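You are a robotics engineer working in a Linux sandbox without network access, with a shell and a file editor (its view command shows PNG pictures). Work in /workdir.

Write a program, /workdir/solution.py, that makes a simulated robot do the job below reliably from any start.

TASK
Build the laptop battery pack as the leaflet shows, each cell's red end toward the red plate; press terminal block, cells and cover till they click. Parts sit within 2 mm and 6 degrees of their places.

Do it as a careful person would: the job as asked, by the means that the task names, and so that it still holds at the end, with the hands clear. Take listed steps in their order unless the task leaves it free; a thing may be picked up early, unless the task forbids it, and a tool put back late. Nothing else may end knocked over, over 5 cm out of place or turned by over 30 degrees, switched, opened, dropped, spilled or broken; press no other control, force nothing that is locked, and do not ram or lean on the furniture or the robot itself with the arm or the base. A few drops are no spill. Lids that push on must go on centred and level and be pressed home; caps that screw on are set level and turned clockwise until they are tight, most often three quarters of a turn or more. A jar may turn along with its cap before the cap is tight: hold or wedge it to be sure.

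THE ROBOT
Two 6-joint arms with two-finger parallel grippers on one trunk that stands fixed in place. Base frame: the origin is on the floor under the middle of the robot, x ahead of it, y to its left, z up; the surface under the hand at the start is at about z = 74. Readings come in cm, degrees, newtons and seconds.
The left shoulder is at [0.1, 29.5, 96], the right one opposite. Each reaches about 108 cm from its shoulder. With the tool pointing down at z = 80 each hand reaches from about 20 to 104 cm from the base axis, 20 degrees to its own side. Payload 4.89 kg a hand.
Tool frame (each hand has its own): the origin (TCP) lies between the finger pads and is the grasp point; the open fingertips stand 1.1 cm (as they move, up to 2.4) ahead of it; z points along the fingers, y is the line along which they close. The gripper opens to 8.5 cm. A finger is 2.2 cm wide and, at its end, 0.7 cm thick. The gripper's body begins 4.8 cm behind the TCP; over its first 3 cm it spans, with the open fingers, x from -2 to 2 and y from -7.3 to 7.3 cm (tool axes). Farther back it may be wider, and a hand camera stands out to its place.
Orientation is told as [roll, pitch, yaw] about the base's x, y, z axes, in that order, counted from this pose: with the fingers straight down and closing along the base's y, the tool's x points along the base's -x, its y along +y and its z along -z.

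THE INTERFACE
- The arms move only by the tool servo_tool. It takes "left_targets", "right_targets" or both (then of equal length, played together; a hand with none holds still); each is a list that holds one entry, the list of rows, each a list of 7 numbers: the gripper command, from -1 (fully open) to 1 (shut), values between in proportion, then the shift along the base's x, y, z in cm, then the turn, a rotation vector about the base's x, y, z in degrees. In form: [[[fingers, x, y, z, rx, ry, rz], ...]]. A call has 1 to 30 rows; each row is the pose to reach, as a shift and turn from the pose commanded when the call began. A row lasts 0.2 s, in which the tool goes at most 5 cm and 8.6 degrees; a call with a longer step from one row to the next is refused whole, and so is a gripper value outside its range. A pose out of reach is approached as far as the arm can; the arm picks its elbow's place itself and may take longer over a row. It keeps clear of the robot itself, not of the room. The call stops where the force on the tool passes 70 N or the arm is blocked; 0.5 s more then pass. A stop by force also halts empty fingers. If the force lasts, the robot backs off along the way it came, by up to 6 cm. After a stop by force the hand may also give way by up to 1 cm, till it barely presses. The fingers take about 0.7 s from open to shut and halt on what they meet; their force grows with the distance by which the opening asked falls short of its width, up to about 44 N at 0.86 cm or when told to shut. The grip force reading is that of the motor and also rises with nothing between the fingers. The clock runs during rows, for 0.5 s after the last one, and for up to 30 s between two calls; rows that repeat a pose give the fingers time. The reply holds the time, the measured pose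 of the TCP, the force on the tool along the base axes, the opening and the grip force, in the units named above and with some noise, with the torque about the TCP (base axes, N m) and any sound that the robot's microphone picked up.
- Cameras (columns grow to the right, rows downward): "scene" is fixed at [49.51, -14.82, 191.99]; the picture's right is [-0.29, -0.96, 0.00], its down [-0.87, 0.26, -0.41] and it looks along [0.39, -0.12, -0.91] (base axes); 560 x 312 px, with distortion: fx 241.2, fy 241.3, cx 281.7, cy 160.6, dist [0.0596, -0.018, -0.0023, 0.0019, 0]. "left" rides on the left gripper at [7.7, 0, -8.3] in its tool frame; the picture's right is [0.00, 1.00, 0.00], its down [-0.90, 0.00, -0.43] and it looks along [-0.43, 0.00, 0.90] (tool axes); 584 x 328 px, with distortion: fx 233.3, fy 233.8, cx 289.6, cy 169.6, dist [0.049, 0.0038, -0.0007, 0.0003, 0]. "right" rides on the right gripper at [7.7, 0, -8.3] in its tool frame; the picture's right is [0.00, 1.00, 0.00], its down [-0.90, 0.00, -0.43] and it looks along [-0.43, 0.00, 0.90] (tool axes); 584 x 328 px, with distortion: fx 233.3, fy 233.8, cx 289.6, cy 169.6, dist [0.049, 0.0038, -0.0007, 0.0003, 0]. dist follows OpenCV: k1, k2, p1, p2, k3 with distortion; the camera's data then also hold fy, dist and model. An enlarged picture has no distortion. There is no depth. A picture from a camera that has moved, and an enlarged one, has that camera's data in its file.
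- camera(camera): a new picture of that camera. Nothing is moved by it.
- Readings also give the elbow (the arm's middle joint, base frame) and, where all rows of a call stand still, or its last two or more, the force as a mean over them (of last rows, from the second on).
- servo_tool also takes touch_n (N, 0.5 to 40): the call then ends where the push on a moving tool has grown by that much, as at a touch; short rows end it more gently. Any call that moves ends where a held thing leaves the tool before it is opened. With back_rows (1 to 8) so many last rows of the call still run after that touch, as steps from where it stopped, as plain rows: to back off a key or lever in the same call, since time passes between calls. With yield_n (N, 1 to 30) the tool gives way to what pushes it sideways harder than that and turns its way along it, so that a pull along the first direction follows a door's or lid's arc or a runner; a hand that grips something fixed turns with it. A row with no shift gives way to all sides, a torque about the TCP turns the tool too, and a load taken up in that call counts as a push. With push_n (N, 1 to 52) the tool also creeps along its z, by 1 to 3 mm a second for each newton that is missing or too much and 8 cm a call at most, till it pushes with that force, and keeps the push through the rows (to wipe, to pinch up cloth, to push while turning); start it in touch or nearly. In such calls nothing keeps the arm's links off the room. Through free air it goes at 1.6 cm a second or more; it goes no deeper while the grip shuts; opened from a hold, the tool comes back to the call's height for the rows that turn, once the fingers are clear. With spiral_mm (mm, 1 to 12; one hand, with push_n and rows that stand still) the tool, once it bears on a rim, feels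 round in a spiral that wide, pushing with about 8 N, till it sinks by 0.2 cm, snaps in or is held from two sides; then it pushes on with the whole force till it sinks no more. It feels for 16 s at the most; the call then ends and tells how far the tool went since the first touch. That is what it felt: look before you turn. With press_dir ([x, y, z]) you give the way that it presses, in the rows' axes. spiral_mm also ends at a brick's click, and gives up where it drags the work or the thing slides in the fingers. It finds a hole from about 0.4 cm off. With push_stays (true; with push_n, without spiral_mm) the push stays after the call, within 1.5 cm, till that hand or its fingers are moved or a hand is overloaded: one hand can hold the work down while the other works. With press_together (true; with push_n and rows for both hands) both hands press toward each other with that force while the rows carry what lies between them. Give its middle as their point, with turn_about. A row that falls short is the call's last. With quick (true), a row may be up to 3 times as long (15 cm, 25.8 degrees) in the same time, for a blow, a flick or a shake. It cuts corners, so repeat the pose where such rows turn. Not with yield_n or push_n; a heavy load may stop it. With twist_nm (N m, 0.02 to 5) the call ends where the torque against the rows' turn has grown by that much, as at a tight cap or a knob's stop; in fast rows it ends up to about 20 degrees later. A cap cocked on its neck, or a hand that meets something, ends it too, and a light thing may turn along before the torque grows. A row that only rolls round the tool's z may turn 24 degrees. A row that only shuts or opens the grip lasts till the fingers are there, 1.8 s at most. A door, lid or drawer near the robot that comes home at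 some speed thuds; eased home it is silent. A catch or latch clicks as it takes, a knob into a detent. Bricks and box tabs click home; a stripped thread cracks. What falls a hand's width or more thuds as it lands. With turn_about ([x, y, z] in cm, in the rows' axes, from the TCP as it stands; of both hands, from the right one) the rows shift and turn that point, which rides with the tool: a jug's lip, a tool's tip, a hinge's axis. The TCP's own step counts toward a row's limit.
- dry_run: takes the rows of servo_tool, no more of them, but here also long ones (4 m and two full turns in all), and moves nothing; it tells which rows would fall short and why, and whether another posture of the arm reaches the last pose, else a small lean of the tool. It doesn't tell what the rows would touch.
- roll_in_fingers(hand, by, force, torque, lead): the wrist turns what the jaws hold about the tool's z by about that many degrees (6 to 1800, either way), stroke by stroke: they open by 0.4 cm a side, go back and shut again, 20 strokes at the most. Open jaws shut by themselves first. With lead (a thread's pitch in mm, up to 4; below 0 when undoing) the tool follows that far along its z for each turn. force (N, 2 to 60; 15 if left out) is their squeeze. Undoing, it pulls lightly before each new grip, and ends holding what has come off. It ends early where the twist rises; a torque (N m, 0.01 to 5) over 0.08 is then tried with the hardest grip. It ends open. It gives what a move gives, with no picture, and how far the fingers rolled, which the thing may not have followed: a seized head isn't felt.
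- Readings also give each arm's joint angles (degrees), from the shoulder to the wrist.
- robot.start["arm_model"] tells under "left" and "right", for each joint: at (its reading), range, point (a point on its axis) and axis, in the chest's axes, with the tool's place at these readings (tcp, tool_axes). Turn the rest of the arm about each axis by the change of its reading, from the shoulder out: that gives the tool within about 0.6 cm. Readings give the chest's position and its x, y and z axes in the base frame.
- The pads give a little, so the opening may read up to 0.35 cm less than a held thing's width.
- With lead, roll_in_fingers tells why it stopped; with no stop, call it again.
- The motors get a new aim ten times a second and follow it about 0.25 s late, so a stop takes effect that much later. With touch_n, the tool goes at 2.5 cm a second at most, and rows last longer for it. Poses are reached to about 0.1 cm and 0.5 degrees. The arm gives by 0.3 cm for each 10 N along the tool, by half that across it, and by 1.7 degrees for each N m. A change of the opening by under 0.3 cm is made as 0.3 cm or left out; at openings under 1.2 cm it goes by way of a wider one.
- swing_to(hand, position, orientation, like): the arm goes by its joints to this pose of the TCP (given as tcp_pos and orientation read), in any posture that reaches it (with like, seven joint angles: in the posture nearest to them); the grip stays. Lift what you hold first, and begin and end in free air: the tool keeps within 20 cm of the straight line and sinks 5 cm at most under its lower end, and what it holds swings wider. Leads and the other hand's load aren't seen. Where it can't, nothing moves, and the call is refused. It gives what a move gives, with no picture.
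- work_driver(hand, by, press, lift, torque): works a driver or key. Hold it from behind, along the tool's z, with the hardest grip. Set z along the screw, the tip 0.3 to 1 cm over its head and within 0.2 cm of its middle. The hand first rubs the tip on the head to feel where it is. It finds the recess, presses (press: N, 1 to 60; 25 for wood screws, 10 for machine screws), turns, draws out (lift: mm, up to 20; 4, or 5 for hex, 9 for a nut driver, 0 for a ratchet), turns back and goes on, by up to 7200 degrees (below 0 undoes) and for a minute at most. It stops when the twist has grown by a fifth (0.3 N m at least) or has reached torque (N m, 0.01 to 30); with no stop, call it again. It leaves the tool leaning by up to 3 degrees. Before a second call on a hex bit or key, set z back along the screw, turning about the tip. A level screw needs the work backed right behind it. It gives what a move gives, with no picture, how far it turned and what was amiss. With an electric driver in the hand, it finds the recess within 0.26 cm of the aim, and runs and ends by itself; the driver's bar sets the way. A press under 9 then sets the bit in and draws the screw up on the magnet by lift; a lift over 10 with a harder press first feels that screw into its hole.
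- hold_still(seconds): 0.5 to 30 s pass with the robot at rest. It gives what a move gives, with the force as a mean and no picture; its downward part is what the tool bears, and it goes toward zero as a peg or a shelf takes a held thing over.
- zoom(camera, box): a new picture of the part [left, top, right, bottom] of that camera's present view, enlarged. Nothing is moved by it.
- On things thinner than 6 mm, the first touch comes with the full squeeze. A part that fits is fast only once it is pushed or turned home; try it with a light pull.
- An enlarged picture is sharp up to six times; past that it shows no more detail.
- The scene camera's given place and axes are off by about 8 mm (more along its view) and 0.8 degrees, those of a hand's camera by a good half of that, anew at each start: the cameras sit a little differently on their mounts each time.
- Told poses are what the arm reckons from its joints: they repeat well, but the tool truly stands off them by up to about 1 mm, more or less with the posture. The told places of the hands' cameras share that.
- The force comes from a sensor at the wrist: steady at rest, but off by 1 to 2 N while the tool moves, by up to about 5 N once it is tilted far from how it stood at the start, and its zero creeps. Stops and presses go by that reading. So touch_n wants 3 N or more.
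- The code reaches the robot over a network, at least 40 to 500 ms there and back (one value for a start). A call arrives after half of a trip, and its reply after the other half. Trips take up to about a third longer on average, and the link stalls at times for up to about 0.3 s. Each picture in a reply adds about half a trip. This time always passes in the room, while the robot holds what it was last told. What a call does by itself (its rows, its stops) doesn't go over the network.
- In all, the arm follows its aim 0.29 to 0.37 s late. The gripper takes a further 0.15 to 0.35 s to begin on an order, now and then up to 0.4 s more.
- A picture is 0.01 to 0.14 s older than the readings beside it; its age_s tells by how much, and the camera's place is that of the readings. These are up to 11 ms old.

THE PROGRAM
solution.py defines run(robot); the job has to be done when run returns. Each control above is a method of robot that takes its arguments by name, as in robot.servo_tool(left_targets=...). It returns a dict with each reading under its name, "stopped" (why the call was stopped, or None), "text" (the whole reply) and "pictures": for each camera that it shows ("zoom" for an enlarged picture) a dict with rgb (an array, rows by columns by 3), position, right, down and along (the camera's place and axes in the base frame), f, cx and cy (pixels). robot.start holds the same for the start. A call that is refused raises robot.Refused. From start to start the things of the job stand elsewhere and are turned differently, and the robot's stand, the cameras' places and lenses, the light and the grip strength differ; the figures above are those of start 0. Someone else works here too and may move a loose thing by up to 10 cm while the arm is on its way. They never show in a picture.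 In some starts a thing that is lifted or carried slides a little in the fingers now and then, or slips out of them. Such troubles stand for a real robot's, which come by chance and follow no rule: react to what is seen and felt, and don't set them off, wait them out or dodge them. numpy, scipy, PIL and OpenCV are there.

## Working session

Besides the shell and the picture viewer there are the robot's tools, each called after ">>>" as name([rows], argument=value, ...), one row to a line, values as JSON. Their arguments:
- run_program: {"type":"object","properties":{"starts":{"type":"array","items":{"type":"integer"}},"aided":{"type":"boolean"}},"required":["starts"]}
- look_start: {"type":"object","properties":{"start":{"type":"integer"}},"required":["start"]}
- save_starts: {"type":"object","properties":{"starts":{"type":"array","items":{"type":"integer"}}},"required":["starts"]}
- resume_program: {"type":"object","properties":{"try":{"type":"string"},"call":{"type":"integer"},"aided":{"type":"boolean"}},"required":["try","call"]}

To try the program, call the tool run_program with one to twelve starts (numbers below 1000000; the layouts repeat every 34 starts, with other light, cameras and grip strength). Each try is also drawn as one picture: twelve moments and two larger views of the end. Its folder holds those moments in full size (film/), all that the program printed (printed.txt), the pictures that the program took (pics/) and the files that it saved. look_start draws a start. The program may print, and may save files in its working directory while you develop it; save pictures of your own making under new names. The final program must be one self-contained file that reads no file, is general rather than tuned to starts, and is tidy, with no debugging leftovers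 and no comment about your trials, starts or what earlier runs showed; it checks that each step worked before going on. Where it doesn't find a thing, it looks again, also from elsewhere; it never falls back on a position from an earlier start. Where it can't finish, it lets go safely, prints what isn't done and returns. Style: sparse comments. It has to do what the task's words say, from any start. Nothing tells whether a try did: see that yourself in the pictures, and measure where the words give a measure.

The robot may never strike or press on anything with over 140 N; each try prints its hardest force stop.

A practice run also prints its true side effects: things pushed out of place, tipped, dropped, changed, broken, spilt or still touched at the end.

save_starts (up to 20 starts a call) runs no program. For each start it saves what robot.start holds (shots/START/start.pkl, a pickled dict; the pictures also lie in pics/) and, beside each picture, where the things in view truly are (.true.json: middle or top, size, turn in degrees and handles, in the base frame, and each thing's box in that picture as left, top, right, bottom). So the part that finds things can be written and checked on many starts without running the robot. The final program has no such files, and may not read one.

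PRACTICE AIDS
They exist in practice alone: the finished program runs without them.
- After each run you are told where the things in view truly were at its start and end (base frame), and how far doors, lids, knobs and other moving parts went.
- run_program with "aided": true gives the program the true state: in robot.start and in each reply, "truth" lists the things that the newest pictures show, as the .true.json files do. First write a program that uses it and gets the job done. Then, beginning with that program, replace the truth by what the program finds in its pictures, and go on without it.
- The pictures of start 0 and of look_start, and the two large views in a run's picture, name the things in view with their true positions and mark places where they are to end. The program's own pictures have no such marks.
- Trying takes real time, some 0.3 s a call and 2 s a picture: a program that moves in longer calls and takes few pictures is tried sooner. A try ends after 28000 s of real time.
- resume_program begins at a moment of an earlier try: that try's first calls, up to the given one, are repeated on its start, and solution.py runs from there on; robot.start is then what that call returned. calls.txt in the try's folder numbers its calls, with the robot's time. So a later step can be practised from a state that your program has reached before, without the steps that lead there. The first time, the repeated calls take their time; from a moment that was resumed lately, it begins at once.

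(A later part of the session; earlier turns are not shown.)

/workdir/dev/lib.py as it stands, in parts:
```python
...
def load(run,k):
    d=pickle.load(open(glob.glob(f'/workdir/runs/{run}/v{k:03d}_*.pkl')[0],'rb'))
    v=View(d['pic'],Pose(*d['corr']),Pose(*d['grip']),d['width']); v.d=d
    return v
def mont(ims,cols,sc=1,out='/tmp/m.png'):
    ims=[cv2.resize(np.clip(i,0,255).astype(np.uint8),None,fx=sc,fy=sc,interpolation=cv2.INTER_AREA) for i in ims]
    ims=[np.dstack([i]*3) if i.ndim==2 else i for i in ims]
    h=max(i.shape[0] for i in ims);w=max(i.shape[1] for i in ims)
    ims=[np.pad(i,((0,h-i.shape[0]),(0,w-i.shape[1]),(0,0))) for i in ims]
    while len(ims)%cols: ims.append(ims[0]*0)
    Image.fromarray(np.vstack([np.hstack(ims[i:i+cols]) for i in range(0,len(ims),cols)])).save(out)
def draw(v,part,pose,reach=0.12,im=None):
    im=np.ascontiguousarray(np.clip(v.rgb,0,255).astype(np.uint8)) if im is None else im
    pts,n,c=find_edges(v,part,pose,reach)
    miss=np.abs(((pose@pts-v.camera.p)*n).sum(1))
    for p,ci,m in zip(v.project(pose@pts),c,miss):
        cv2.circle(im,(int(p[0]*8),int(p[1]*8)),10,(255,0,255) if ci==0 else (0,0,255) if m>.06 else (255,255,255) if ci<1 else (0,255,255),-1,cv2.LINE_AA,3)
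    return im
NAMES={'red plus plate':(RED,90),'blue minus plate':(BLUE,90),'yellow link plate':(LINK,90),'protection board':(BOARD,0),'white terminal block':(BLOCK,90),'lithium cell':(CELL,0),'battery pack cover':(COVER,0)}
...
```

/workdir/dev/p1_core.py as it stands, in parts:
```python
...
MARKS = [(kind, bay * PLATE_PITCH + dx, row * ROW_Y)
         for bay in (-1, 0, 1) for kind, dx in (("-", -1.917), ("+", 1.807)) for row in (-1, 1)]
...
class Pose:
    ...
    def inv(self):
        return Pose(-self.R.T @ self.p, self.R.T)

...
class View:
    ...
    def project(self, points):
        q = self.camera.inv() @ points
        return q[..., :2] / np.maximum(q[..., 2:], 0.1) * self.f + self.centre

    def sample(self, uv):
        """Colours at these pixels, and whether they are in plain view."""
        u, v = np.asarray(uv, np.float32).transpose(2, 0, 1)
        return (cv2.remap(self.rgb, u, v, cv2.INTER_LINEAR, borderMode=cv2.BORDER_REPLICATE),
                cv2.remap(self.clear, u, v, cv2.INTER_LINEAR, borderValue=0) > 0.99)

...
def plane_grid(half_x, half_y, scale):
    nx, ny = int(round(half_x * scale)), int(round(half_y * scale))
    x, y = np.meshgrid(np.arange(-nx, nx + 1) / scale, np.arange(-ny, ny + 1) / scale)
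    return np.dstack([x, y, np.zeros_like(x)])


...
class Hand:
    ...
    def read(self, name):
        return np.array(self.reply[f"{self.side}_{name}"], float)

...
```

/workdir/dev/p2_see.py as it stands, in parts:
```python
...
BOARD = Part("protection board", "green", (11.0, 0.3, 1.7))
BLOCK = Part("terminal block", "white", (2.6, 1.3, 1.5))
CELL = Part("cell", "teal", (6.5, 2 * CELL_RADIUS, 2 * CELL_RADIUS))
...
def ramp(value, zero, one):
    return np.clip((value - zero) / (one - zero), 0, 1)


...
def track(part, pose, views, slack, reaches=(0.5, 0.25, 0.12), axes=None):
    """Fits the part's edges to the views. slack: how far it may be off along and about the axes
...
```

>>> run_program(starts=[0,12,16,3], aided=true)

```text
start 0: the program ran to its end; ended at 145 s after 88 calls; force stops 0; side effects: none; picture: runs/008_start0/film.png
truly, at the start (base frame, cm): blue minus plate middle [73.9, -8.3, 75.4], turned -87.0 degrees; yellow link plate middle [74.2, -14.7, 75.4], turned -87.0 degrees; yellow link plate middle [73.8, -5.1, 75.4], turned -87.0 degrees; red plus plate middle [74.1, -11.5, 75.4], turned -87.0 degrees; protection board middle [73.7, -1.9, 75.3], turned 3.0 degrees; white terminal block middle [76.5, 3.9, 74.7], turned -22.0 degrees; lithium cell middle [62.2, -39.7, 74.9], turned 87.0 degrees; lithium cell middle [70.8, -22.1, 74.9], turned 50.0 degrees; lithium cell middle [71.0, -36.4, 75.4], turned 6.0 degrees; lithium cell middle [92.5, -44.0, 74.9], turned -167.0 degrees; lithium cell middle [73.6, -58.1, 74.9], turned -32.0 degrees; lithium cell middle [76.7, -42.4, 75.3], turned -173.0 degrees; battery pack cover middle [92.0, -15.5, 74.6], turned -91.0 degrees; laptop drive middle [32.0, -60.0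, 90.3], turned -83.0 degrees; wireless card middle [48.0, -73.0, 90.1], turned -83.0 degrees; cell cradle middle [71.2, -38.0, 74.5], turned -84.0 degrees
truly, at the end (base frame, cm): blue minus plate middle [73.9, -8.3, 75.4], turned -87.0 degrees; yellow link plate middle [74.2, -14.7, 75.4], turned -87.0 degrees; yellow link plate middle [73.8, -5.1, 75.4], turned -87.0 degrees; red plus plate middle [74.1, -11.5, 75.4], turned -87.0 degrees; protection board middle [73.7, -1.9, 75.3], turned 3.0 degrees; white terminal block middle [76.5, 3.9, 74.7], turned -22.0 degrees; lithium cell middle [62.2, -39.7, 74.9], turned 87.0 degrees; lithium cell middle [70.8, -22.1, 74.9], turned 50.0 degrees; lithium cell middle [71.0, -36.4, 75.4], turned 6.0 degrees; lithium cell middle [92.5, -44.0, 74.9], turned -167.0 degrees; lithium cell middle [73.6, -58.1, 74.9], turned -32.0 degrees; lithium cell middle [76.7, -42.4, 75.3], turned -173.0 degrees; battery pack cover middle [92.0, -15.5, 74.6], turned -91.0 degrees; battery pack shell middle [82.5, -23.0, 75.2], turned -90.0 degrees; slotted parts stand middle [73.9, -8.3, 74.5], turned -87.0 degrees; cell cradle middle [71.2, -38.0, 74.5], turned -84.0 degrees
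coarse (81.53 -21.88 74.70 | 0.0 0.0 -90.0)
shell (82.04 -22.00 74.86 | 0.0 0.0 -89.7) [ 82.52 -23.    74.86] (-0.03 0.03 0.52 | -0.7 -0.0 -0.3) []

start 12: the program ran to its end; ended at 146 s after 86 calls; force stops 0; side effects: none; picture: runs/008_start12/film.png
truly, at the start (base frame, cm): blue minus plate middle [42.2, -6.9, 75.4], turned -96.0 degrees; yellow link plate middle [41.6, -13.3, 75.4], turned -96.0 degrees; yellow link plate middle [42.6, -3.8, 75.4], turned -96.0 degrees; red plus plate middle [41.9, -10.1, 75.4], turned -96.0 degrees; protection board middle [42.9, -0.6, 75.3], turned -6.0 degrees; white terminal block middle [53.8, -1.2, 74.7], turned 83.0 degrees; lithium cell middle [39.0, -19.6, 74.9], turned -27.0 degrees; lithium cell middle [63.0, -14.5, 74.9], turned 54.0 degrees; lithium cell middle [32.1, -33.2, 74.9], turned -77.0 degrees; lithium cell middle [52.9, -45.3, 74.9], turned -127.0 degrees; lithium cell middle [33.3, -10.9, 74.9], turned 56.0 degrees; lithium cell middle [50.6, -45.1, 74.9], turned 55.0 degrees; battery pack cover middle [64.3, -38.1, 74.6], turned -78.0 degrees; cell cradle middle [40.0, -36.0, 74.5], turned -90.0 degrees; slotted parts stand middle [42.2, -6.9, 74.5], turned -96.0 degrees; battery pack shell middle [52.5, -23.0, 75.2], turned -90.0 degrees
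truly, at the end (base frame, cm): blue minus plate middle [42.2, -6.9, 75.4], turned -96.0 degrees; yellow link plate middle [41.6, -13.3, 75.4], turned -96.0 degrees; yellow link plate middle [42.6, -3.8, 75.4], turned -96.0 degrees; red plus plate middle [41.9, -10.1, 75.4], turned -96.0 degrees; protection board middle [42.9, -0.6, 75.3], turned -6.0 degrees; white terminal block middle [53.8, -1.2, 74.7], turned 83.0 degrees; lithium cell middle [39.0, -19.6, 74.9], turned -27.0 degrees; lithium cell middle [63.0, -14.5, 74.9], turned 54.0 degrees; lithium cell middle [32.1, -33.2, 74.9], turned -77.0 degrees; lithium cell middle [52.9, -45.3, 74.9], turned -127.0 degrees; lithium cell middle [33.3, -10.9, 74.9], turned 56.0 degrees; lithium cell middle [50.6, -45.1, 74.9], turned 55.0 degrees; battery pack cover middle [64.3, -38.1, 74.6], turned -78.0 degrees; battery pack shell middle [52.5, -23.0, 75.2], turned -90.0 degrees; battery leaflet middle [83.0, -21.3, 87.3], turned -87.0 degrees; cell cradle middle [40.0, -36.0, 74.5], turned -90.0 degrees
coarse (51.79 -22.26 74.70 | 0.0 0.0 -90.0)
   [41] stopped in row 6 (right hand): the force on the tool changed by as much as was asked; the commanded pose now l [] {'touch_n': 4.0}
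shell (51.97 -22.00 74.73 | 0.0 0.0 -90.2) [ 52.44 -23.    74.73] (0.08 -0.19 0.16 | -0.3 0.2 0.3) [{'name': 'battery pack shell', 'centre': [52.5, -23.0, 75.2], 'size': [24.8, 5.6, 1.7], 'yaw': -90.0, 'tilt': 0, 'foot_top_z': [74.4, 76.1]}]

start 16: the program ran to its end; ended at 139 s after 86 calls; force stops 0; side effects: none; picture: runs/008_start16/film.png
truly, at the start (base frame, cm): blue minus plate middle [72.3, -5.9, 75.4], turned -87.0 degrees; yellow link plate middle [72.7, -12.3, 75.4], turned -87.0 degrees; yellow link plate middle [72.1, -2.7, 75.4], turned -87.0 degrees; red plus plate middle [72.5, -9.1, 75.4], turned -87.0 degrees; protection board middle [72.0, 0.5, 75.3], turned 3.0 degrees; white terminal block middle [90.2, -27.2, 74.7], turned 177.0 degrees; lithium cell middle [68.6, -19.5, 74.9], turned 80.0 degrees; lithium cell middle [81.7, -45.0, 74.9], turned 89.0 degrees; lithium cell middle [94.3, -35.3, 74.9], turned 161.0 degrees; lithium cell middle [61.0, -33.5, 74.9], turned 80.0 degrees; lithium cell middle [73.3, -19.9, 74.9], turned -99.0 degrees; lithium cell middle [78.6, -55.1, 74.9], turned -25.0 degrees; battery pack cover middle [95.0, -11.3, 74.6], turned -74.0 degrees; cell cradle middle [70.0, -36.0, 74.5], turned -90.0 degrees; battery pack shell middle [82.5, -23.0, 75.2], turned -90.0 degrees; slotted parts stand middle [72.3, -5.9, 74.5], turned -87.0 degrees
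truly, at the end (base frame, cm): blue minus plate middle [72.3, -5.9, 75.4], turned -87.0 degrees; yellow link plate middle [72.7, -12.3, 75.4], turned -87.0 degrees; yellow link plate middle [72.1, -2.7, 75.4], turned -87.0 degrees; red plus plate middle [72.5, -9.1, 75.4], turned -87.0 degrees; protection board middle [72.0, 0.5, 75.3], turned 3.0 degrees; white terminal block middle [90.2, -27.2, 74.7], turned 177.0 degrees; lithium cell middle [68.6, -19.5, 74.9], turned 80.0 degrees; lithium cell middle [81.7, -45.0, 74.9], turned 89.0 degrees; lithium cell middle [94.3, -35.3, 74.9], turned 161.0 degrees; lithium cell middle [61.0, -33.5, 74.9], turned 80.0 degrees; lithium cell middle [73.3, -19.9, 74.9], turned -99.0 degrees; lithium cell middle [78.6, -55.1, 74.9], turned -25.0 degrees; battery pack cover middle [95.0, -11.3, 74.6], turned -74.0 degrees; battery pack shell middle [82.5, -23.0, 75.2], turned -90.0 degrees; slotted parts stand middle [72.3, -5.9, 74.5], turned -87.0 degrees; battery leaflet middle [114.5, -23.1, 87.3], turned -86.0 degrees
coarse (81.64 -22.28 74.70 | 0.0 0.0 -90.0)
shell (82.04 -22.01 74.71 | 0.0 0.0 -90.0) [ 82.52 -23.01  74.71] (-0.12 -0.11 -0.23 | -0.5 0.3 -0.1) [{'name': 'battery pack shell', 'centre': [82.5, -23.0, 75.2], 'size': [24.8, 5.6, 1.7], 'yaw': -90.0, 'tilt': 0, 'foot_top_z': [74.4, 76.1]}]

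start 3: the program ran to its end; ended at 150 s after 87 calls; force stops 0; side effects: none; picture: runs/008_start3/film.png
truly, at the start (base frame, cm): blue minus plate middle [73.8, -13.9, 75.4], turned -99.0 degrees; yellow link plate middle [72.8, -20.3, 75.4], turned -99.0 degrees; yellow link plate middle [74.3, -10.8, 75.4], turned -99.0 degrees; red plus plate middle [73.3, -17.1, 75.4], turned -99.0 degrees; protection board middle [74.8, -7.6, 75.3], turned -9.0 degrees; white terminal block middle [63.0, -32.4, 74.7], turned -69.0 degrees; lithium cell middle [86.0, -55.4, 74.9], turned -129.0 degrees; lithium cell middle [87.5, -46.2, 74.9], turned 94.0 degrees; lithium cell middle [81.7, -47.4, 74.9], turned -81.0 degrees; lithium cell middle [62.6, -47.4, 74.9], turned 92.0 degrees; lithium cell middle [74.2, -35.7, 75.4], turned -164.0 degrees; lithium cell middle [65.5, -26.6, 74.9], turned -27.0 degrees; battery pack cover middle [94.5, -41.3, 74.6], turned 90.0 degrees; laptop drive middle [32.0, -65.0, 90.3], turned -83.0 degrees; wireless card middle [43.0, -78.0, 90.1], turned -90.0 degrees; wireless card middle [48.0, -78.0, 90.1], turned -83.0 degrees
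truly, at the end (base frame, cm): blue minus plate middle [73.8, -13.9, 75.4], turned -99.0 degrees; yellow link plate middle [72.8, -20.3, 75.4], turned -99.0 degrees; yellow link plate middle [74.3, -10.8, 75.4], turned -99.0 degrees; red plus plate middle [73.3, -17.1, 75.4], turned -99.0 degrees; protection board middle [74.8, -7.6, 75.3], turned -9.0 degrees; white terminal block middle [63.0, -32.4, 74.7], turned -69.0 degrees; lithium cell middle [86.0, -55.4, 74.9], turned -129.0 degrees; lithium cell middle [87.5, -46.2, 74.9], turned 94.0 degrees; lithium cell middle [81.7, -47.4, 74.9], turned -81.0 degrees; lithium cell middle [62.6, -47.4, 74.9], turned 92.0 degrees; lithium cell middle [74.2, -35.7, 75.4], turned -164.0 degrees; lithium cell middle [65.5, -26.6, 74.9], turned -27.0 degrees; battery pack cover middle [94.5, -41.3, 74.6], turned 90.0 degrees; battery pack shell middle [82.5, -28.0, 75.2], turned -90.0 degrees; cell cradle middle [70.0, -41.0, 74.5], turned -90.0 degrees; battery leaflet middle [111.3, -33.9, 87.3], turned -91.0 degrees
coarse (80.69 -27.36 74.70 | 0.0 0.0 -90.0)
shell (81.94 -27.08 74.74 | 0.0 0.0 -91.0) [ 82.4  -28.09  74.74] (0.03 0.20 -0.60 | -0.6 0.1 0.9) []
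```

```bash
cd /workdir && grep -n "touch_n" -A1 runs/008_start0/calls.txt runs/008_start12/calls.txt | cut -c1-400; python3 - <<'E'
exec(open('/workdir/dev/lib.py').read())
ims=[]
for R in ('008_start0','008_start12','008_start3'):
    for k in range(10,14): ims.append(load(R,k).rgb[::-1,::-1])
mont(ims,4,.65)
E
```

```text
(no output)
```

View /tmp/m.png

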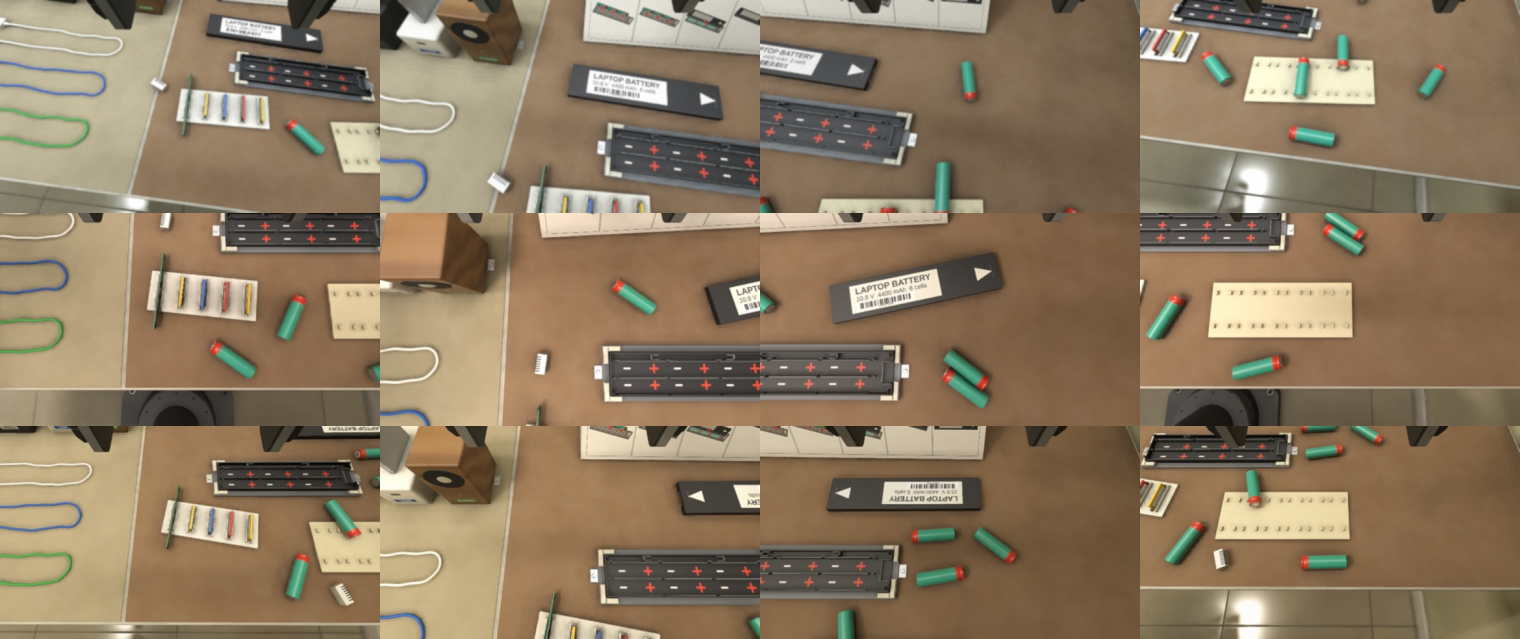

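```bash
cd /workdir && python3 - <<'E'
exec(open('/workdir/dev/lib.py').read())
for R in ('008_start0','008_start3','008_start16'):
    for k in range(1,15): v=load(R,k); print(R,k,v.grip,v.d['t'])
E
sed -n 18,32p runs/008_start0/calls.txt | cut -c1-250
```

```text
008_start0 1 (54.00 -29.93 113.98 | 0.0 -0.1 0.0) 6.2
008_start0 2 (54.00 -29.93 113.98 | 0.0 -0.1 0.0) 6.2
008_start0 3 (81.46 -18.56 85.84 | 0.2 25.0 90.1) 12.8
008_start0 4 (81.48 -21.90 82.64 | 0.0 0.0 89.9) 15.0
008_start0 5 (84.30 -21.92 87.37 | 0.2 22.5 7.6) 19.2
008_start0 6 (84.28 -21.92 87.37 | 0.3 22.5 7.7) 20.6
008_start0 7 (77.92 -25.20 87.63 | -1.9 7.5 -82.9) 24.8
008_start0 8 (78.01 -21.87 84.41 | -5.0 -17.1 -82.8) 27.0
008_start0 9 (78.41 -21.91 83.47 | -5.2 -17.1 7.5) 30.8
008_start0 10 (69.98 -5.05 102.66 | -3.4 -3.3 7.0) 41.9
008_start0 11 (85.75 -4.99 102.59 | -3.2 -3.5 7.0) 43.9
008_start0 12 (85.91 -43.01 102.56 | -3.2 -3.5 7.0) 47.3
008_start0 13 (64.94 -43.11 102.54 | -3.3 -3.5 7.0) 49.8
008_start0 14 (65.64 -17.36 87.51 | -4.9 -17.5 10.3) 53.0
008_start3 1 (54.01 -29.96 114.06 | 0.0 0.0 -0.1) 7.5
008_start3 2 (54.01 -29.96 114.06 | 0.0 0.0 -0.1) 7.5
008_start3 3 (80.70 -24.05 85.83 | 0.2 24.8 90.1) 14.5
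008_start3 4 (80.62 -27.35 82.63 | 0.0 0.0 89.9) 16.8
008_start3 5 (83.96 -27.34 87.80 | -0.0 24.8 -0.1) 21.4
008_start3 6 (84.07 -27.38 87.68 | 0.1 25.7 -0.1) 22.9
008_start3 7 (77.72 -30.63 87.96 | -0.1 11.0 -90.2) 27.3
008_start3 8 (77.69 -27.35 84.69 | 0.3 -14.5 -90.2) 29.6
008_start3 9 (78.13 -27.36 83.77 | 0.3 -14.3 0.0) 33.6
008_start3 10 (70.97 -9.99 101.72 | 0.2 -0.2 -0.1) 45.5
008_start3 11 (87.38 -10.34 101.64 | 0.3 -0.4 -0.1) 47.9
008_start3 12 (86.66 -48.28 101.68 | 0.3 -0.5 -0.1) 51.5
008_start3 13 (65.60 -47.97 101.66 | 0.2 -0.6 -0.1) 54.1
008_start3 14 (64.83 -22.67 87.81 | -0.0 -14.5 -9.2) 57.6
008_start16 1 (53.98 -29.98 113.99 | -0.1 -0.1 -0.0) 6.3
008_start16 2 (53.98 -29.98 113.99 | -0.1 -0.1 -0.0) 6.3
008_start16 3 (81.62 -18.98 85.84 | 0.1 24.9 90.2) 13.0
008_start16 4 (81.65 -22.35 82.63 | -0.1 -0.1 90.0) 15.2
008_start16 5 (84.35 -22.35 87.40 | -0.1 22.6 7.5) 19.5
008_start16 6 (84.33 -22.35 87.40 | -0.1 22.6 7.5) 20.9
008_start16 7 (78.09 -25.57 87.57 | -1.9 7.5 -83.0) 25.1
008_start16 8 (78.07 -22.31 84.36 | -5.0 -17.0 -82.8) 27.3
008_start16 9 (78.45 -22.34 83.38 | -5.2 -17.3 7.5) 31.2
008_start16 10 (70.39 -5.12 101.82 | -3.3 -3.3 7.0) 42.7
008_start16 11 (86.15 -5.22 101.69 | -3.2 -3.4 7.0) 45.0
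008_start16 12 (86.13 -43.18 101.75 | -3.1 -3.4 7.0) 48.3
008_start16 13 (65.21 -43.22 101.68 | -3.2 -3.4 7.0) 50.9
008_start16 14 (64.07 -14.97 87.47 | -5.3 -17.3 10.2) 54.2
18 30.8 s servo_tool
19 31.1 s zoom
20 33.7 s servo_tool
21 34.9 s servo_tool
22 36.9 s servo_tool
23 38.3 s servo_tool
24 39.9 s servo_tool
25 41.9 s servo_tool
26 42.1 s zoom
27 43.9 s servo_tool
28 44.1 s zoom
29 47.3 s servo_tool
30 47.5 s zoom
31 49.8 s servo_tool
32 49.9 s zoom
```

```bash
cd /workdir && python3 - <<'E'
import pickle,numpy as np
np.set_printoptions(precision=2,suppress=True)
for s in (0,):
    d=pickle.load(open(f'shots/{s}/start.pkl','rb'))
    for side in ('right','left'):
        m=d['arm_model'][side]
        for k,v in m.items(): print(side,k,np.array(v).round(2).tolist())
import glob,json
far=[]
for s in range(20):
    T={}
    for f in glob.glob(f'shots/{s}/**/*.true.json',recursive=True):
        j=json.load(open(f)); j=j if isinstance(j,list) else j.get('things',j)
        for t in j:
            if any(w in t['name'] for w in ('lithium','block','cover','plate','board')) and 'centre' in t: T[tuple(t['centre'])]=t['name']
    r=[(round(np.hypot(c[0],c[1]+29.5),1),n[:22],c[:2]) for c,n in T.items() if np.hypot(c[0],c[1]+29.5)<125]
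    print(s,max(r),min(r))
E
```

```text
right at [-17.94, -1.34, 0.0, 101.53, 100.33, 89.98, -17.9]
right range [[-170.0, 170.0], [-95.0, 112.0], [0.0, 0.0], [2.0, 164.0], [-66.0, 273.0], [-170.0, 170.0], [-175.0, 175.0]]
right point [[6.0, -42.0, 0.0], [10.25, -28.87, 0.0], [10.25, -28.87, 0.0], [5.27, -41.03, 42.49], [41.98, -52.92, 35.55], [45.89, -40.83, 35.55], [55.43, -43.92, 25.57]]
right axis [[0.0, 0.0, 1.0], [0.31, 0.95, 0.0], [0.0, 0.0, 0.0], [0.31, 0.95, 0.0], [-0.31, -0.95, 0.0], [-0.95, 0.31, -0.0], [0.0, -0.0, -1.0]]Traceback (most recent call last):
  File "<stdin>", line 7, in <module>
numpy._core._exceptions._UFuncOutputCastingError: Cannot cast ufunc 'multiply' output from dtype('float64') to dtype('bool') with casting rule 'same_kind'
```

```bash
cd /workdir && python3 - <<'E'
import pickle,numpy as np
np.set_printoptions(precision=2,suppress=True)
d=pickle.load(open(f'shots/0/start.pkl','rb'))
for side in ('right','left'):
    m=d['arm_model'][side]
    for k,v in m.items():
        if side=='left' or k not in('at','range','point','axis'): print(side,k,v)
print([ (s,pickle.load(open(f'shots/{s}/start.pkl','rb'))['arm_model']['right']['point'][0],pickle.load(open(f'shots/{s}/start.pkl','rb'))['chest position']) for s in (1,2,3)])
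import glob,json
for s in range(20):
    T={}
    for f in glob.glob(f'shots/{s}/**/*.true.json',recursive=True):
        j=json.load(open(f)); j=j if isinstance(j,list) else [v for v in j.values() if isinstance(v,list)][0]
        for t in j:
            if any(w in t['name'] for w in ('lithium','terminal block','pack cover','plus plate','protection')) and 'centre' in t: T[tuple(t['centre'])]=t['name']
    r=[(float(round(np.hypot(c[0]-6,c[1]+42),1)),n[:22],c[:2]) for c,n in T.items()]
    if r: print(s,max(r),min(r))
E
```

```text
right slides [False, False, False, False, False, False, False]
right tcp [55.46, -43.93, 11.37]
right tool_axes [[-1.0, 0.0008, -0.0024], [0.0008, 1.0, -0.0005], [0.0024, -0.0005, -1.0]]
left at [25.06, 17.73, 0.0, 83.48, 101.27, 89.96, 25.11]
left range [[-170.0, 170.0], [-95.0, 112.0], [0.0, 0.0], [2.0, 164.0], [-66.0, 273.0], [-170.0, 170.0], [-175.0, 175.0]]
left point [[6.0, 42.0, 0.0], [0.16, 29.5, 0.0], [0.16, 29.5, 0.0], [17.43, 35.88, 40.48], [52.26, 19.6, 32.85], [46.88, 8.09, 32.85], [55.95, 3.85, 22.86]]
left axis [[0.0, 0.0, -1.0], [0.4235, 0.9059, 0.0], [0.0, 0.0, 0.0], [0.4235, 0.9059, 0.0], [-0.4235, -0.9059, 0.0], [0.9059, -0.4235, 0.0009], [-0.0005, 0.001, 1.0]]
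left slides [False, False, False, False, False, False, False]
left tcp [55.95, 3.83, 8.66]
left tool_axes [[-1.0, -0.0009, -0.0005], [-0.0009, 1.0, -0.001], [0.0005, -0.001, -1.0]]
[(1, [6.0, -42.0, 0.0], [-0.02, -0.02, 95.99]), (2, [6.0, -42.0, 0.0], [0.01, 0.01, 96.0]), (3, [6.0, -42.0, 0.0], [-0.01, -0.01, 96.0])]
0 (90.0, 'battery pack cover', (92.0, -15.5)) (56.2, 'lithium cell', (62.2, -39.7))
1 (80.4, 'battery pack cover', (83.2, -19.6)) (44.2, 'lithium cell', (50.1, -45.4))
2 (85.5, 'battery pack cover', (91.4, -37.4)) (53.5, 'lithium cell', (59.0, -34.6))
3 (88.5, 'battery pack cover', (94.5, -41.3)) (56.9, 'lithium cell', (62.6, -47.4))
4 (92.0, 'battery pack cover', (93.1, -12.5)) (59.7, 'lithium cell', (64.3, -29.0))
5 (79.0, 'white terminal block', (84.9, -37.6)) (42.0, 'lithium cell', (48.0, -41.9))
6 (80.7, 'battery pack cover', (83.7, -20.3)) (49.7, 'lithium cell', (53.7, -56.1))
7 (84.4, 'battery pack cover', (87.1, -18.5)) (50.8, 'white terminal block', (56.2, -34.5))
8 (79.1, 'battery pack cover', (81.6, -18.7)) (42.9, 'lithium cell', (48.3, -34.7))
9 (89.5, 'battery pack cover', (88.6, -7.6)) (51.3, 'lithium cell', (56.8, -34.8))
10 (73.0, 'battery pack cover', (78.5, -33.9)) (45.0, 'lithium cell', (46.4, -22.1))
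11 (87.0, 'battery pack cover', (89.9, -18.9)) (55.2, 'lithium cell', (60.2, -31.4))
12 (63.3, 'lithium cell', (63.0, -14.5)) (27.5, 'lithium cell', (32.1, -33.2))
13 (90.7, 'battery pack cover', (94.0, -20.1)) (56.9, 'lithium cell', (62.6, -36.1))
14 (79.5, 'battery pack cover', (83.1, -22.6)) (46.3, 'lithium cell', (51.8, -35.0))
15 (80.5, 'battery pack cover', (81.7, -14.7)) (47.0, 'lithium cell', (52.3, -33.9))
16 (94.1, 'battery pack cover', (95.0, -11.3)) (55.7, 'lithium cell', (61.0, -33.5))
17 (71.0, 'battery pack cover', (77.0, -43.1)) (42.3, 'lithium cell', (47.6, -49.6))
18 (70.3, 'battery pack cover', (75.4, -31.0)) (35.9, 'lithium cell', (41.9, -41.0))
19 (92.4, 'battery pack cover', (94.4, -15.1)) (55.3, 'lithium cell', (61.3, -41.5))
```

```bash
cd /workdir && python3 - <<'E'
exec(open('/workdir/dev/lib.py').read())
ims=[]
R='008_start12'
for k in range(14,41,3):
    vs=[load(R,k+i) for i in range(3)];name=vs[0].d['extra']['name'];part=NAMES[name][0]
    P=Pose(*vs[0].d['extra']['obj'])
    Q,s=track(part,P,vs,(2,2,.5,5,5,20),(.25,.12,.12))
    print(k,name,P,Q,round(s,2))
    if part in (BOARD,BLOCK) or k==14: ims+=[draw(v,part,Q)[::-1,::-1] for v in vs]
    if part is CELL: cell=[draw(v,part,Q)[::-1,::-1] for v in vs]
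mont(ims+cell,3,.85)
E
```

```text
14 blue minus plate (42.20 -6.90 75.40 | 0.0 0.0 -6.0) (42.20 -6.95 75.42 | -1.2 -0.9 -6.5) 0.74
17 yellow link plate (41.60 -13.30 75.40 | 0.0 0.0 -6.0) (41.54 -13.31 75.41 | 0.5 -0.7 -6.1) 0.82
20 red plus plate (41.90 -10.10 75.40 | 0.0 0.0 -6.0) (41.87 -10.12 75.42 | 0.4 0.0 -6.0) 0.82
23 protection board (42.90 -0.60 75.30 | 0.0 0.0 -6.0) (42.90 -0.56 75.24 | -0.0 -0.2 -6.2) 0.26
26 white terminal block (53.80 -1.20 74.70 | 0.0 0.0 173.0) (53.73 -1.23 74.85 | -0.6 -0.2 172.6) 0.76
29 lithium cell (39.00 -19.60 74.90 | 0.0 0.0 -27.0) (38.86 -19.56 74.97 | -3.6 -0.0 -27.6) 0.62
32 lithium cell (63.00 -14.50 74.90 | 0.0 0.0 54.0) (62.85 -14.57 75.05 | -1.9 0.1 54.4) 0.68
35 lithium cell (32.10 -33.20 74.90 | 0.0 0.0 -77.0) (31.98 -33.10 75.02 | -1.4 0.3 -76.9) 0.6
38 battery pack cover (64.30 -38.10 74.60 | 0.0 0.0 -78.0) (64.26 -38.14 74.71 | 0.1 0.3 -78.2) 0.89
```

View /tmp/m.png

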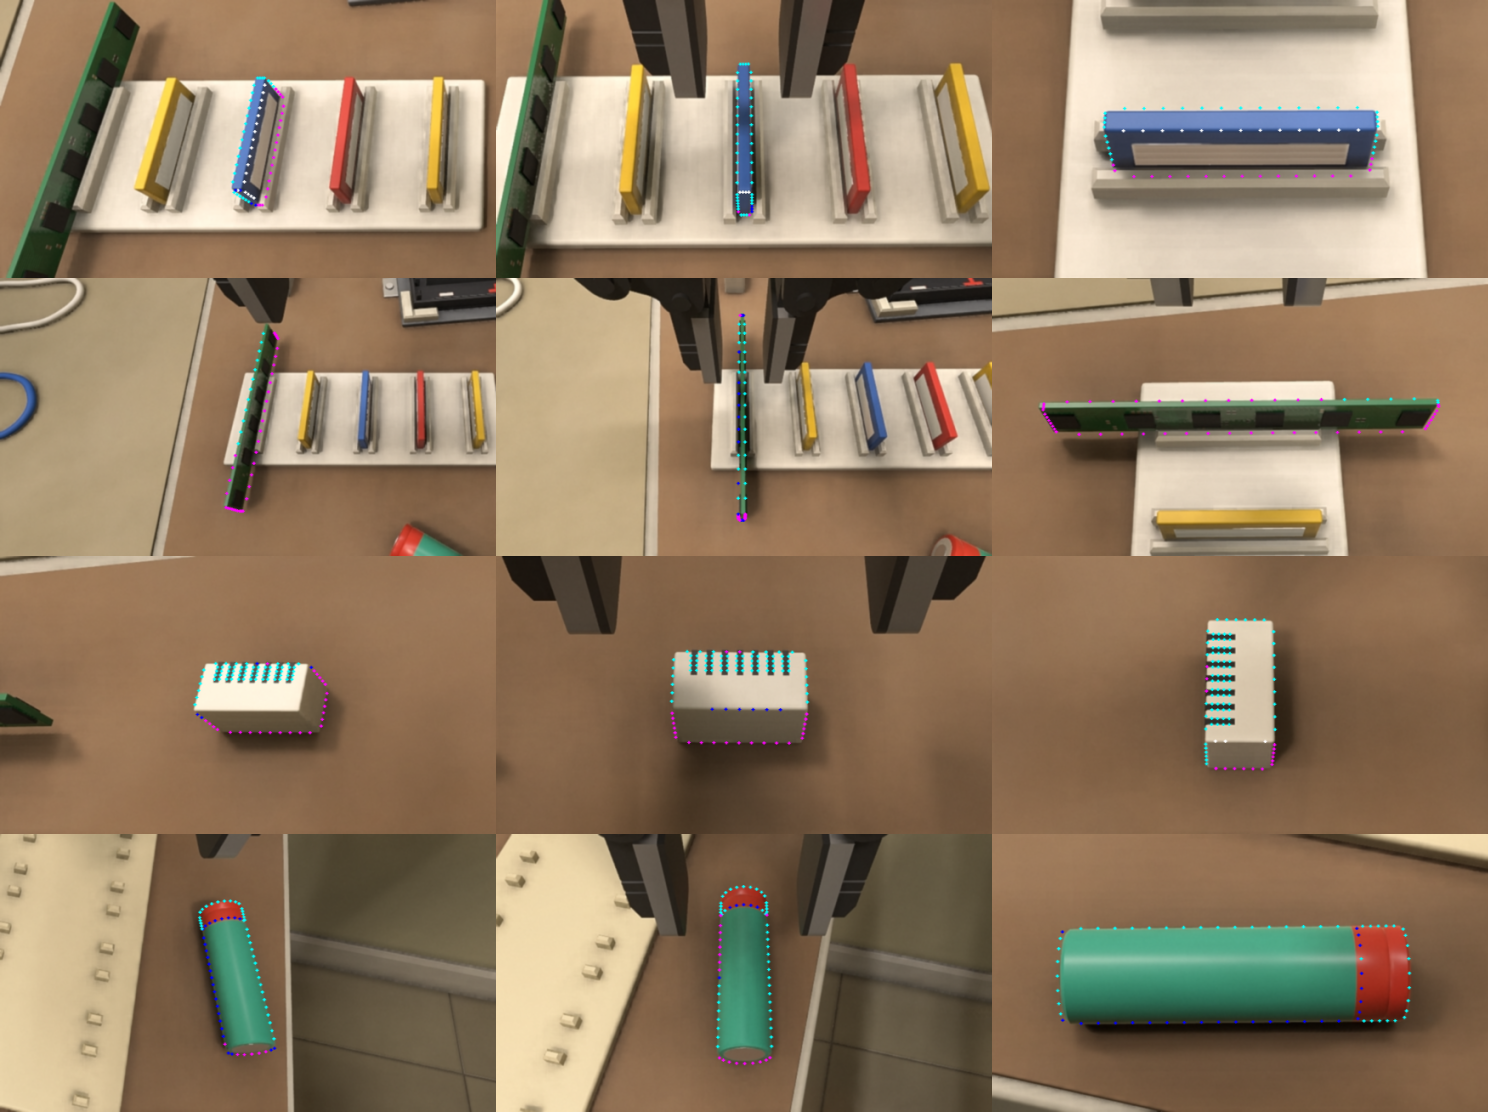

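```bash
cd /workdir && python3 - <<'E'
exec(open('/workdir/dev/lib.py').read())
ims=[]
def feats(rgb):
    r,g,b=(rgb+6).transpose(2,0,1)
    f=lambda a,lo,hi: ramp(a,lo,hi)*255
    return np.dstack([f((r-g)/(r+g),.1,.5),f((g-r)/(g+r),-.1,.3),f((g-b)/(g+b),.15,.55)])
for R,ks in (('008_start12',(23,25,35,36)),('008_start0',(23,25,32,33)),('008_start3',(23,25,32,33)),('008_start16',(23,25,32,33))):
    for k in ks:
        v=load(R,k); im=v.rgb[::-1,::-1]; ims.append(np.vstack([im,feats(im)]))
mont(ims,8,.36)
for R,k in (('008_start12',36),('008_start12',25),('008_start12',27)):
    v=load(R,k); im=v.rgb[::-1,::-1]
    print(R,k)
    print((im[150,254:276:2] if k==36 else im[143:185:3,200] if k==25 else im[170:236:6,290]).round().astype(int).tolist())
E
```

```text
008_start12 36
[[92, 71, 51], [90, 70, 50], [87, 67, 48], [84, 66, 48], [89, 90, 66], [77, 113, 84], [66, 118, 88], [63, 124, 93], [63, 129, 98], [63, 132, 101], [63, 133, 102]]
008_start12 25
[[241, 229, 206], [136, 157, 127], [140, 167, 135], [66, 83, 58], [70, 79, 58], [59, 70, 49], [57, 69, 47], [57, 67, 48], [59, 69, 50], [40, 48, 31], [37, 40, 25], [37, 37, 25], [81, 77, 65], [134, 125, 106]]
008_start12 27
[[220, 204, 183], [213, 199, 176], [100, 88, 69], [94, 82, 64], [92, 80, 63], [90, 78, 61], [87, 76, 59], [84, 73, 57], [78, 68, 53], [56, 42, 29], [59, 44, 30]]
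```

View /tmp/m.png

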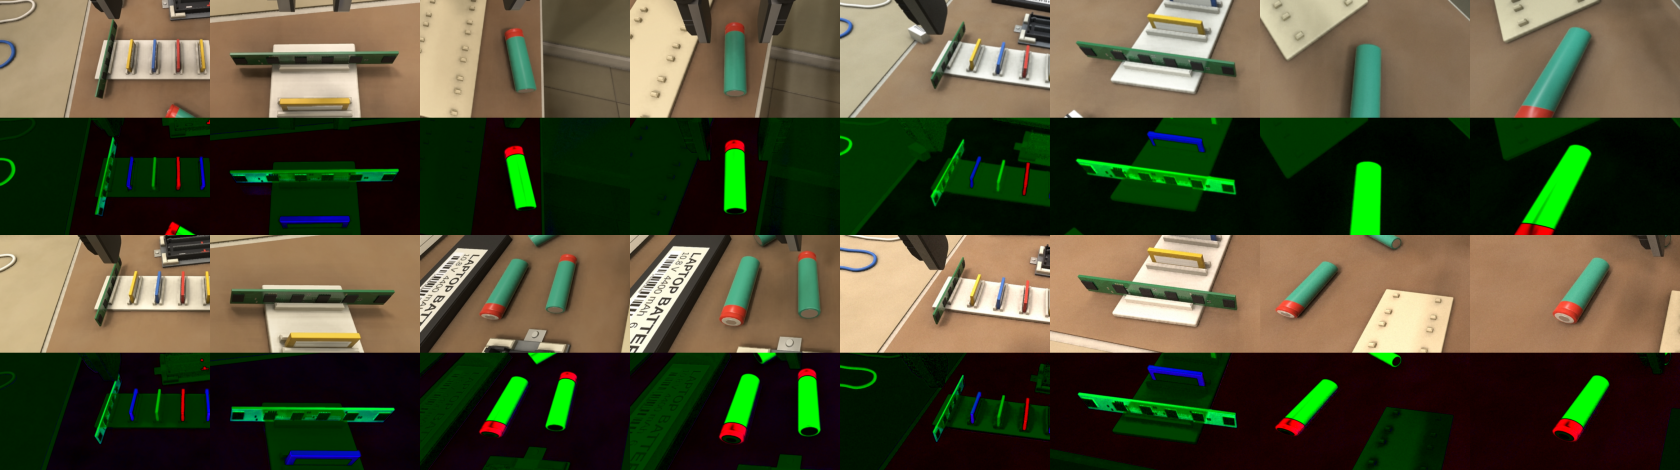

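```bash
cd /workdir && python3 - <<'E'
exec(open('/workdir/dev/lib.py').read())
for R in ('008_start12','008_start0','008_start3','008_start16','006_start5'):
    sh=Pose(*load(R,10).d['extra']['shell']); corr=Pose(*load(R,10).d['corr'])
    W=[];F=[]
    for k in range(3,10):
        v=load(R,k); v.camera=v.told@corr
        P=np.array([[ (x+d,y,0) for d in (-.3,0,.3)] for kind,x,y in MARKS if kind=='-'])
        rgb,seen=v.sample(v.project(sh@P)); W.append(np.median(rgb[seen],0))
        rgb,seen=v.sample(v.project(sh@(P+(1.8,0,0)))); F.append(np.median(rgb[seen],0))
    W=np.array(W);F=np.array(F)
    print(R,W[:,1].round(),np.median(W/W[:,1:2],0),np.median(F/F[:,1:2],0))
    bal=np.median(W/W[:,1:2],0)
    out={}
    for k in range(14,41):
        v=load(R,k);name=v.d['extra']['name'];part=NAMES[name][0]
        if 'obj' not in v.d['extra']: continue
        P=Pose(*v.d['extra']['obj']);eye=P.inv()@v.camera.p
        for face,g in (('top',plane_grid(part.half[0]*.6,.02,20)+(0,0,part.half[2])),('side',plane_grid(part.half[0]*.6,.02,20)+(0,np.sign(eye[1])*part.half[1]*(.5 if part is BOARD else 1),part.half[2]*(.2 if part is CELL else .8)))):
            rgb,seen=v.sample(v.project(P@g))
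            if seen.any() and (face=='top' or abs(eye[1])>5):
                r,g,b=np.median(rgb[seen],0)/bal+6; out.setdefault((part.paint,face),[]).append(((g-r)/(g+r),(g-b)/(g+b),g))
    for k,a in out.items(): print('   ',k,np.min(a,0),np.max(a,0)) if R in('008_start12','008_start0') or k[0]=='green' else 0
E
```

```text
008_start12 [214. 212. 235. 254. 225. 196. 220.] [1.06 1.   0.92] [1.06 1.   0.96]
    ('blue', 'top') [ 0.13 -0.26 99.4 ] [  0.21  -0.2  147.53]
    ('blue', 'side') [ 0.06 -0.17 69.33] [ 0.08 -0.16 70.04]
    ('yellow', 'top') [ -0.1    0.33 158.73] [ -0.04   0.54 225.89]
    ('yellow', 'side') [-0.11  0.41 98.02] [ -0.11   0.42 106.74]
    ('red', 'top') [-0.47  0.01 60.72] [ -0.33   0.07 113.64]
    ('red', 'side') [-0.33  0.06 55.02] [-0.32  0.06 56.62]
    ('green', 'top') [  0.14   0.08 111.31] [  0.3    0.17 155.4 ]
    ('green', 'side') [ 0.06  0.08 80.58] [ 0.08  0.11 82.37]
    ('white', 'top') [ -0.01   0.   206.26] [  0.01   0.03 252.02]
    ('white', 'side') [-0.05  0.07 90.08] [-0.03  0.11 92.2 ]
    ('teal', 'top') [  0.21   0.04 140.94] [  0.36   0.08 193.74]
    ('teal', 'side') [ 0.09  0.08 71.71] [  0.35   0.13 126.01]
    ('dark', 'top') [ -0.01  -0.01 149.59] [  0.02   0.02 208.23]
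    ('dark', 'side') [-0.03  0.01 43.47] [-0.02  0.03 45.83]
008_start0 [220. 228. 223. 223. 238. 230. 234.] [0.99 1.   0.97] [0.98 1.   1.02]
    ('blue', 'top') [  0.2   -0.26 126.45] [  0.22  -0.25 136.7 ]
    ('blue', 'side') [ 0.03 -0.22 79.83] [  0.14  -0.06 108.19]
    ('yellow', 'top') [ -0.07   0.46 205.67] [ -0.07   0.48 222.96]
    ('yellow', 'side') [ -0.09   0.2  115.17] [ -0.08   0.41 133.06]
    ('red', 'top') [-0.45  0.04 80.29] [-0.44  0.05 86.26]
    ('red', 'side') [-0.38  0.02 60.42] [ -0.12   0.04 104.64]
    ('green', 'top') [  0.09   0.07 112.7 ] [  0.3    0.16 146.55]
    ('green', 'side') [ 0.08  0.1  74.54] [  0.13   0.1  124.14]
    ('white', 'top') [ -0.01  -0.01 258.71] [ -0.    -0.01 260.65]
    ('white', 'side') [ -0.02   0.05 130.26] [ -0.02   0.06 144.31]
    ('teal', 'top') [  0.18   0.03 166.73] [  0.38   0.06 198.1 ]
    ('teal', 'side') [ 0.16  0.1  57.38] [  0.31   0.12 150.88]
    ('dark', 'top') [ -0.    -0.01 207.67] [ -0.    -0.01 244.86]
    ('dark', 'side') [-0.05  0.02 30.3 ] [-0.04  0.03 39.44]
008_start3 [193. 215. 207. 199. 227. 219. 207.] [1.04 1.   0.9 ] [1.05 1.   0.92]
    ('green', 'top') [ -0.01   0.01 108.23] [  0.21   0.17 228.82]
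    ('green', 'side') [  0.11   0.1  119.67] [  0.24   0.16 136.  ]
008_start16 [252. 254. 227. 248. 254. 234. 249.] [1.01 1.   0.96] [1.09 1.   0.95]
    ('green', 'top') [  0.19   0.18 141.79] [  0.31   0.21 152.54]
    ('green', 'side') [  0.03   0.09 128.01] [  0.12   0.14 140.6 ]
006_start5 [255. 234. 246. 235. 248. 254. 247.] [1.   1.   0.95] [1.04 1.   0.94]
```

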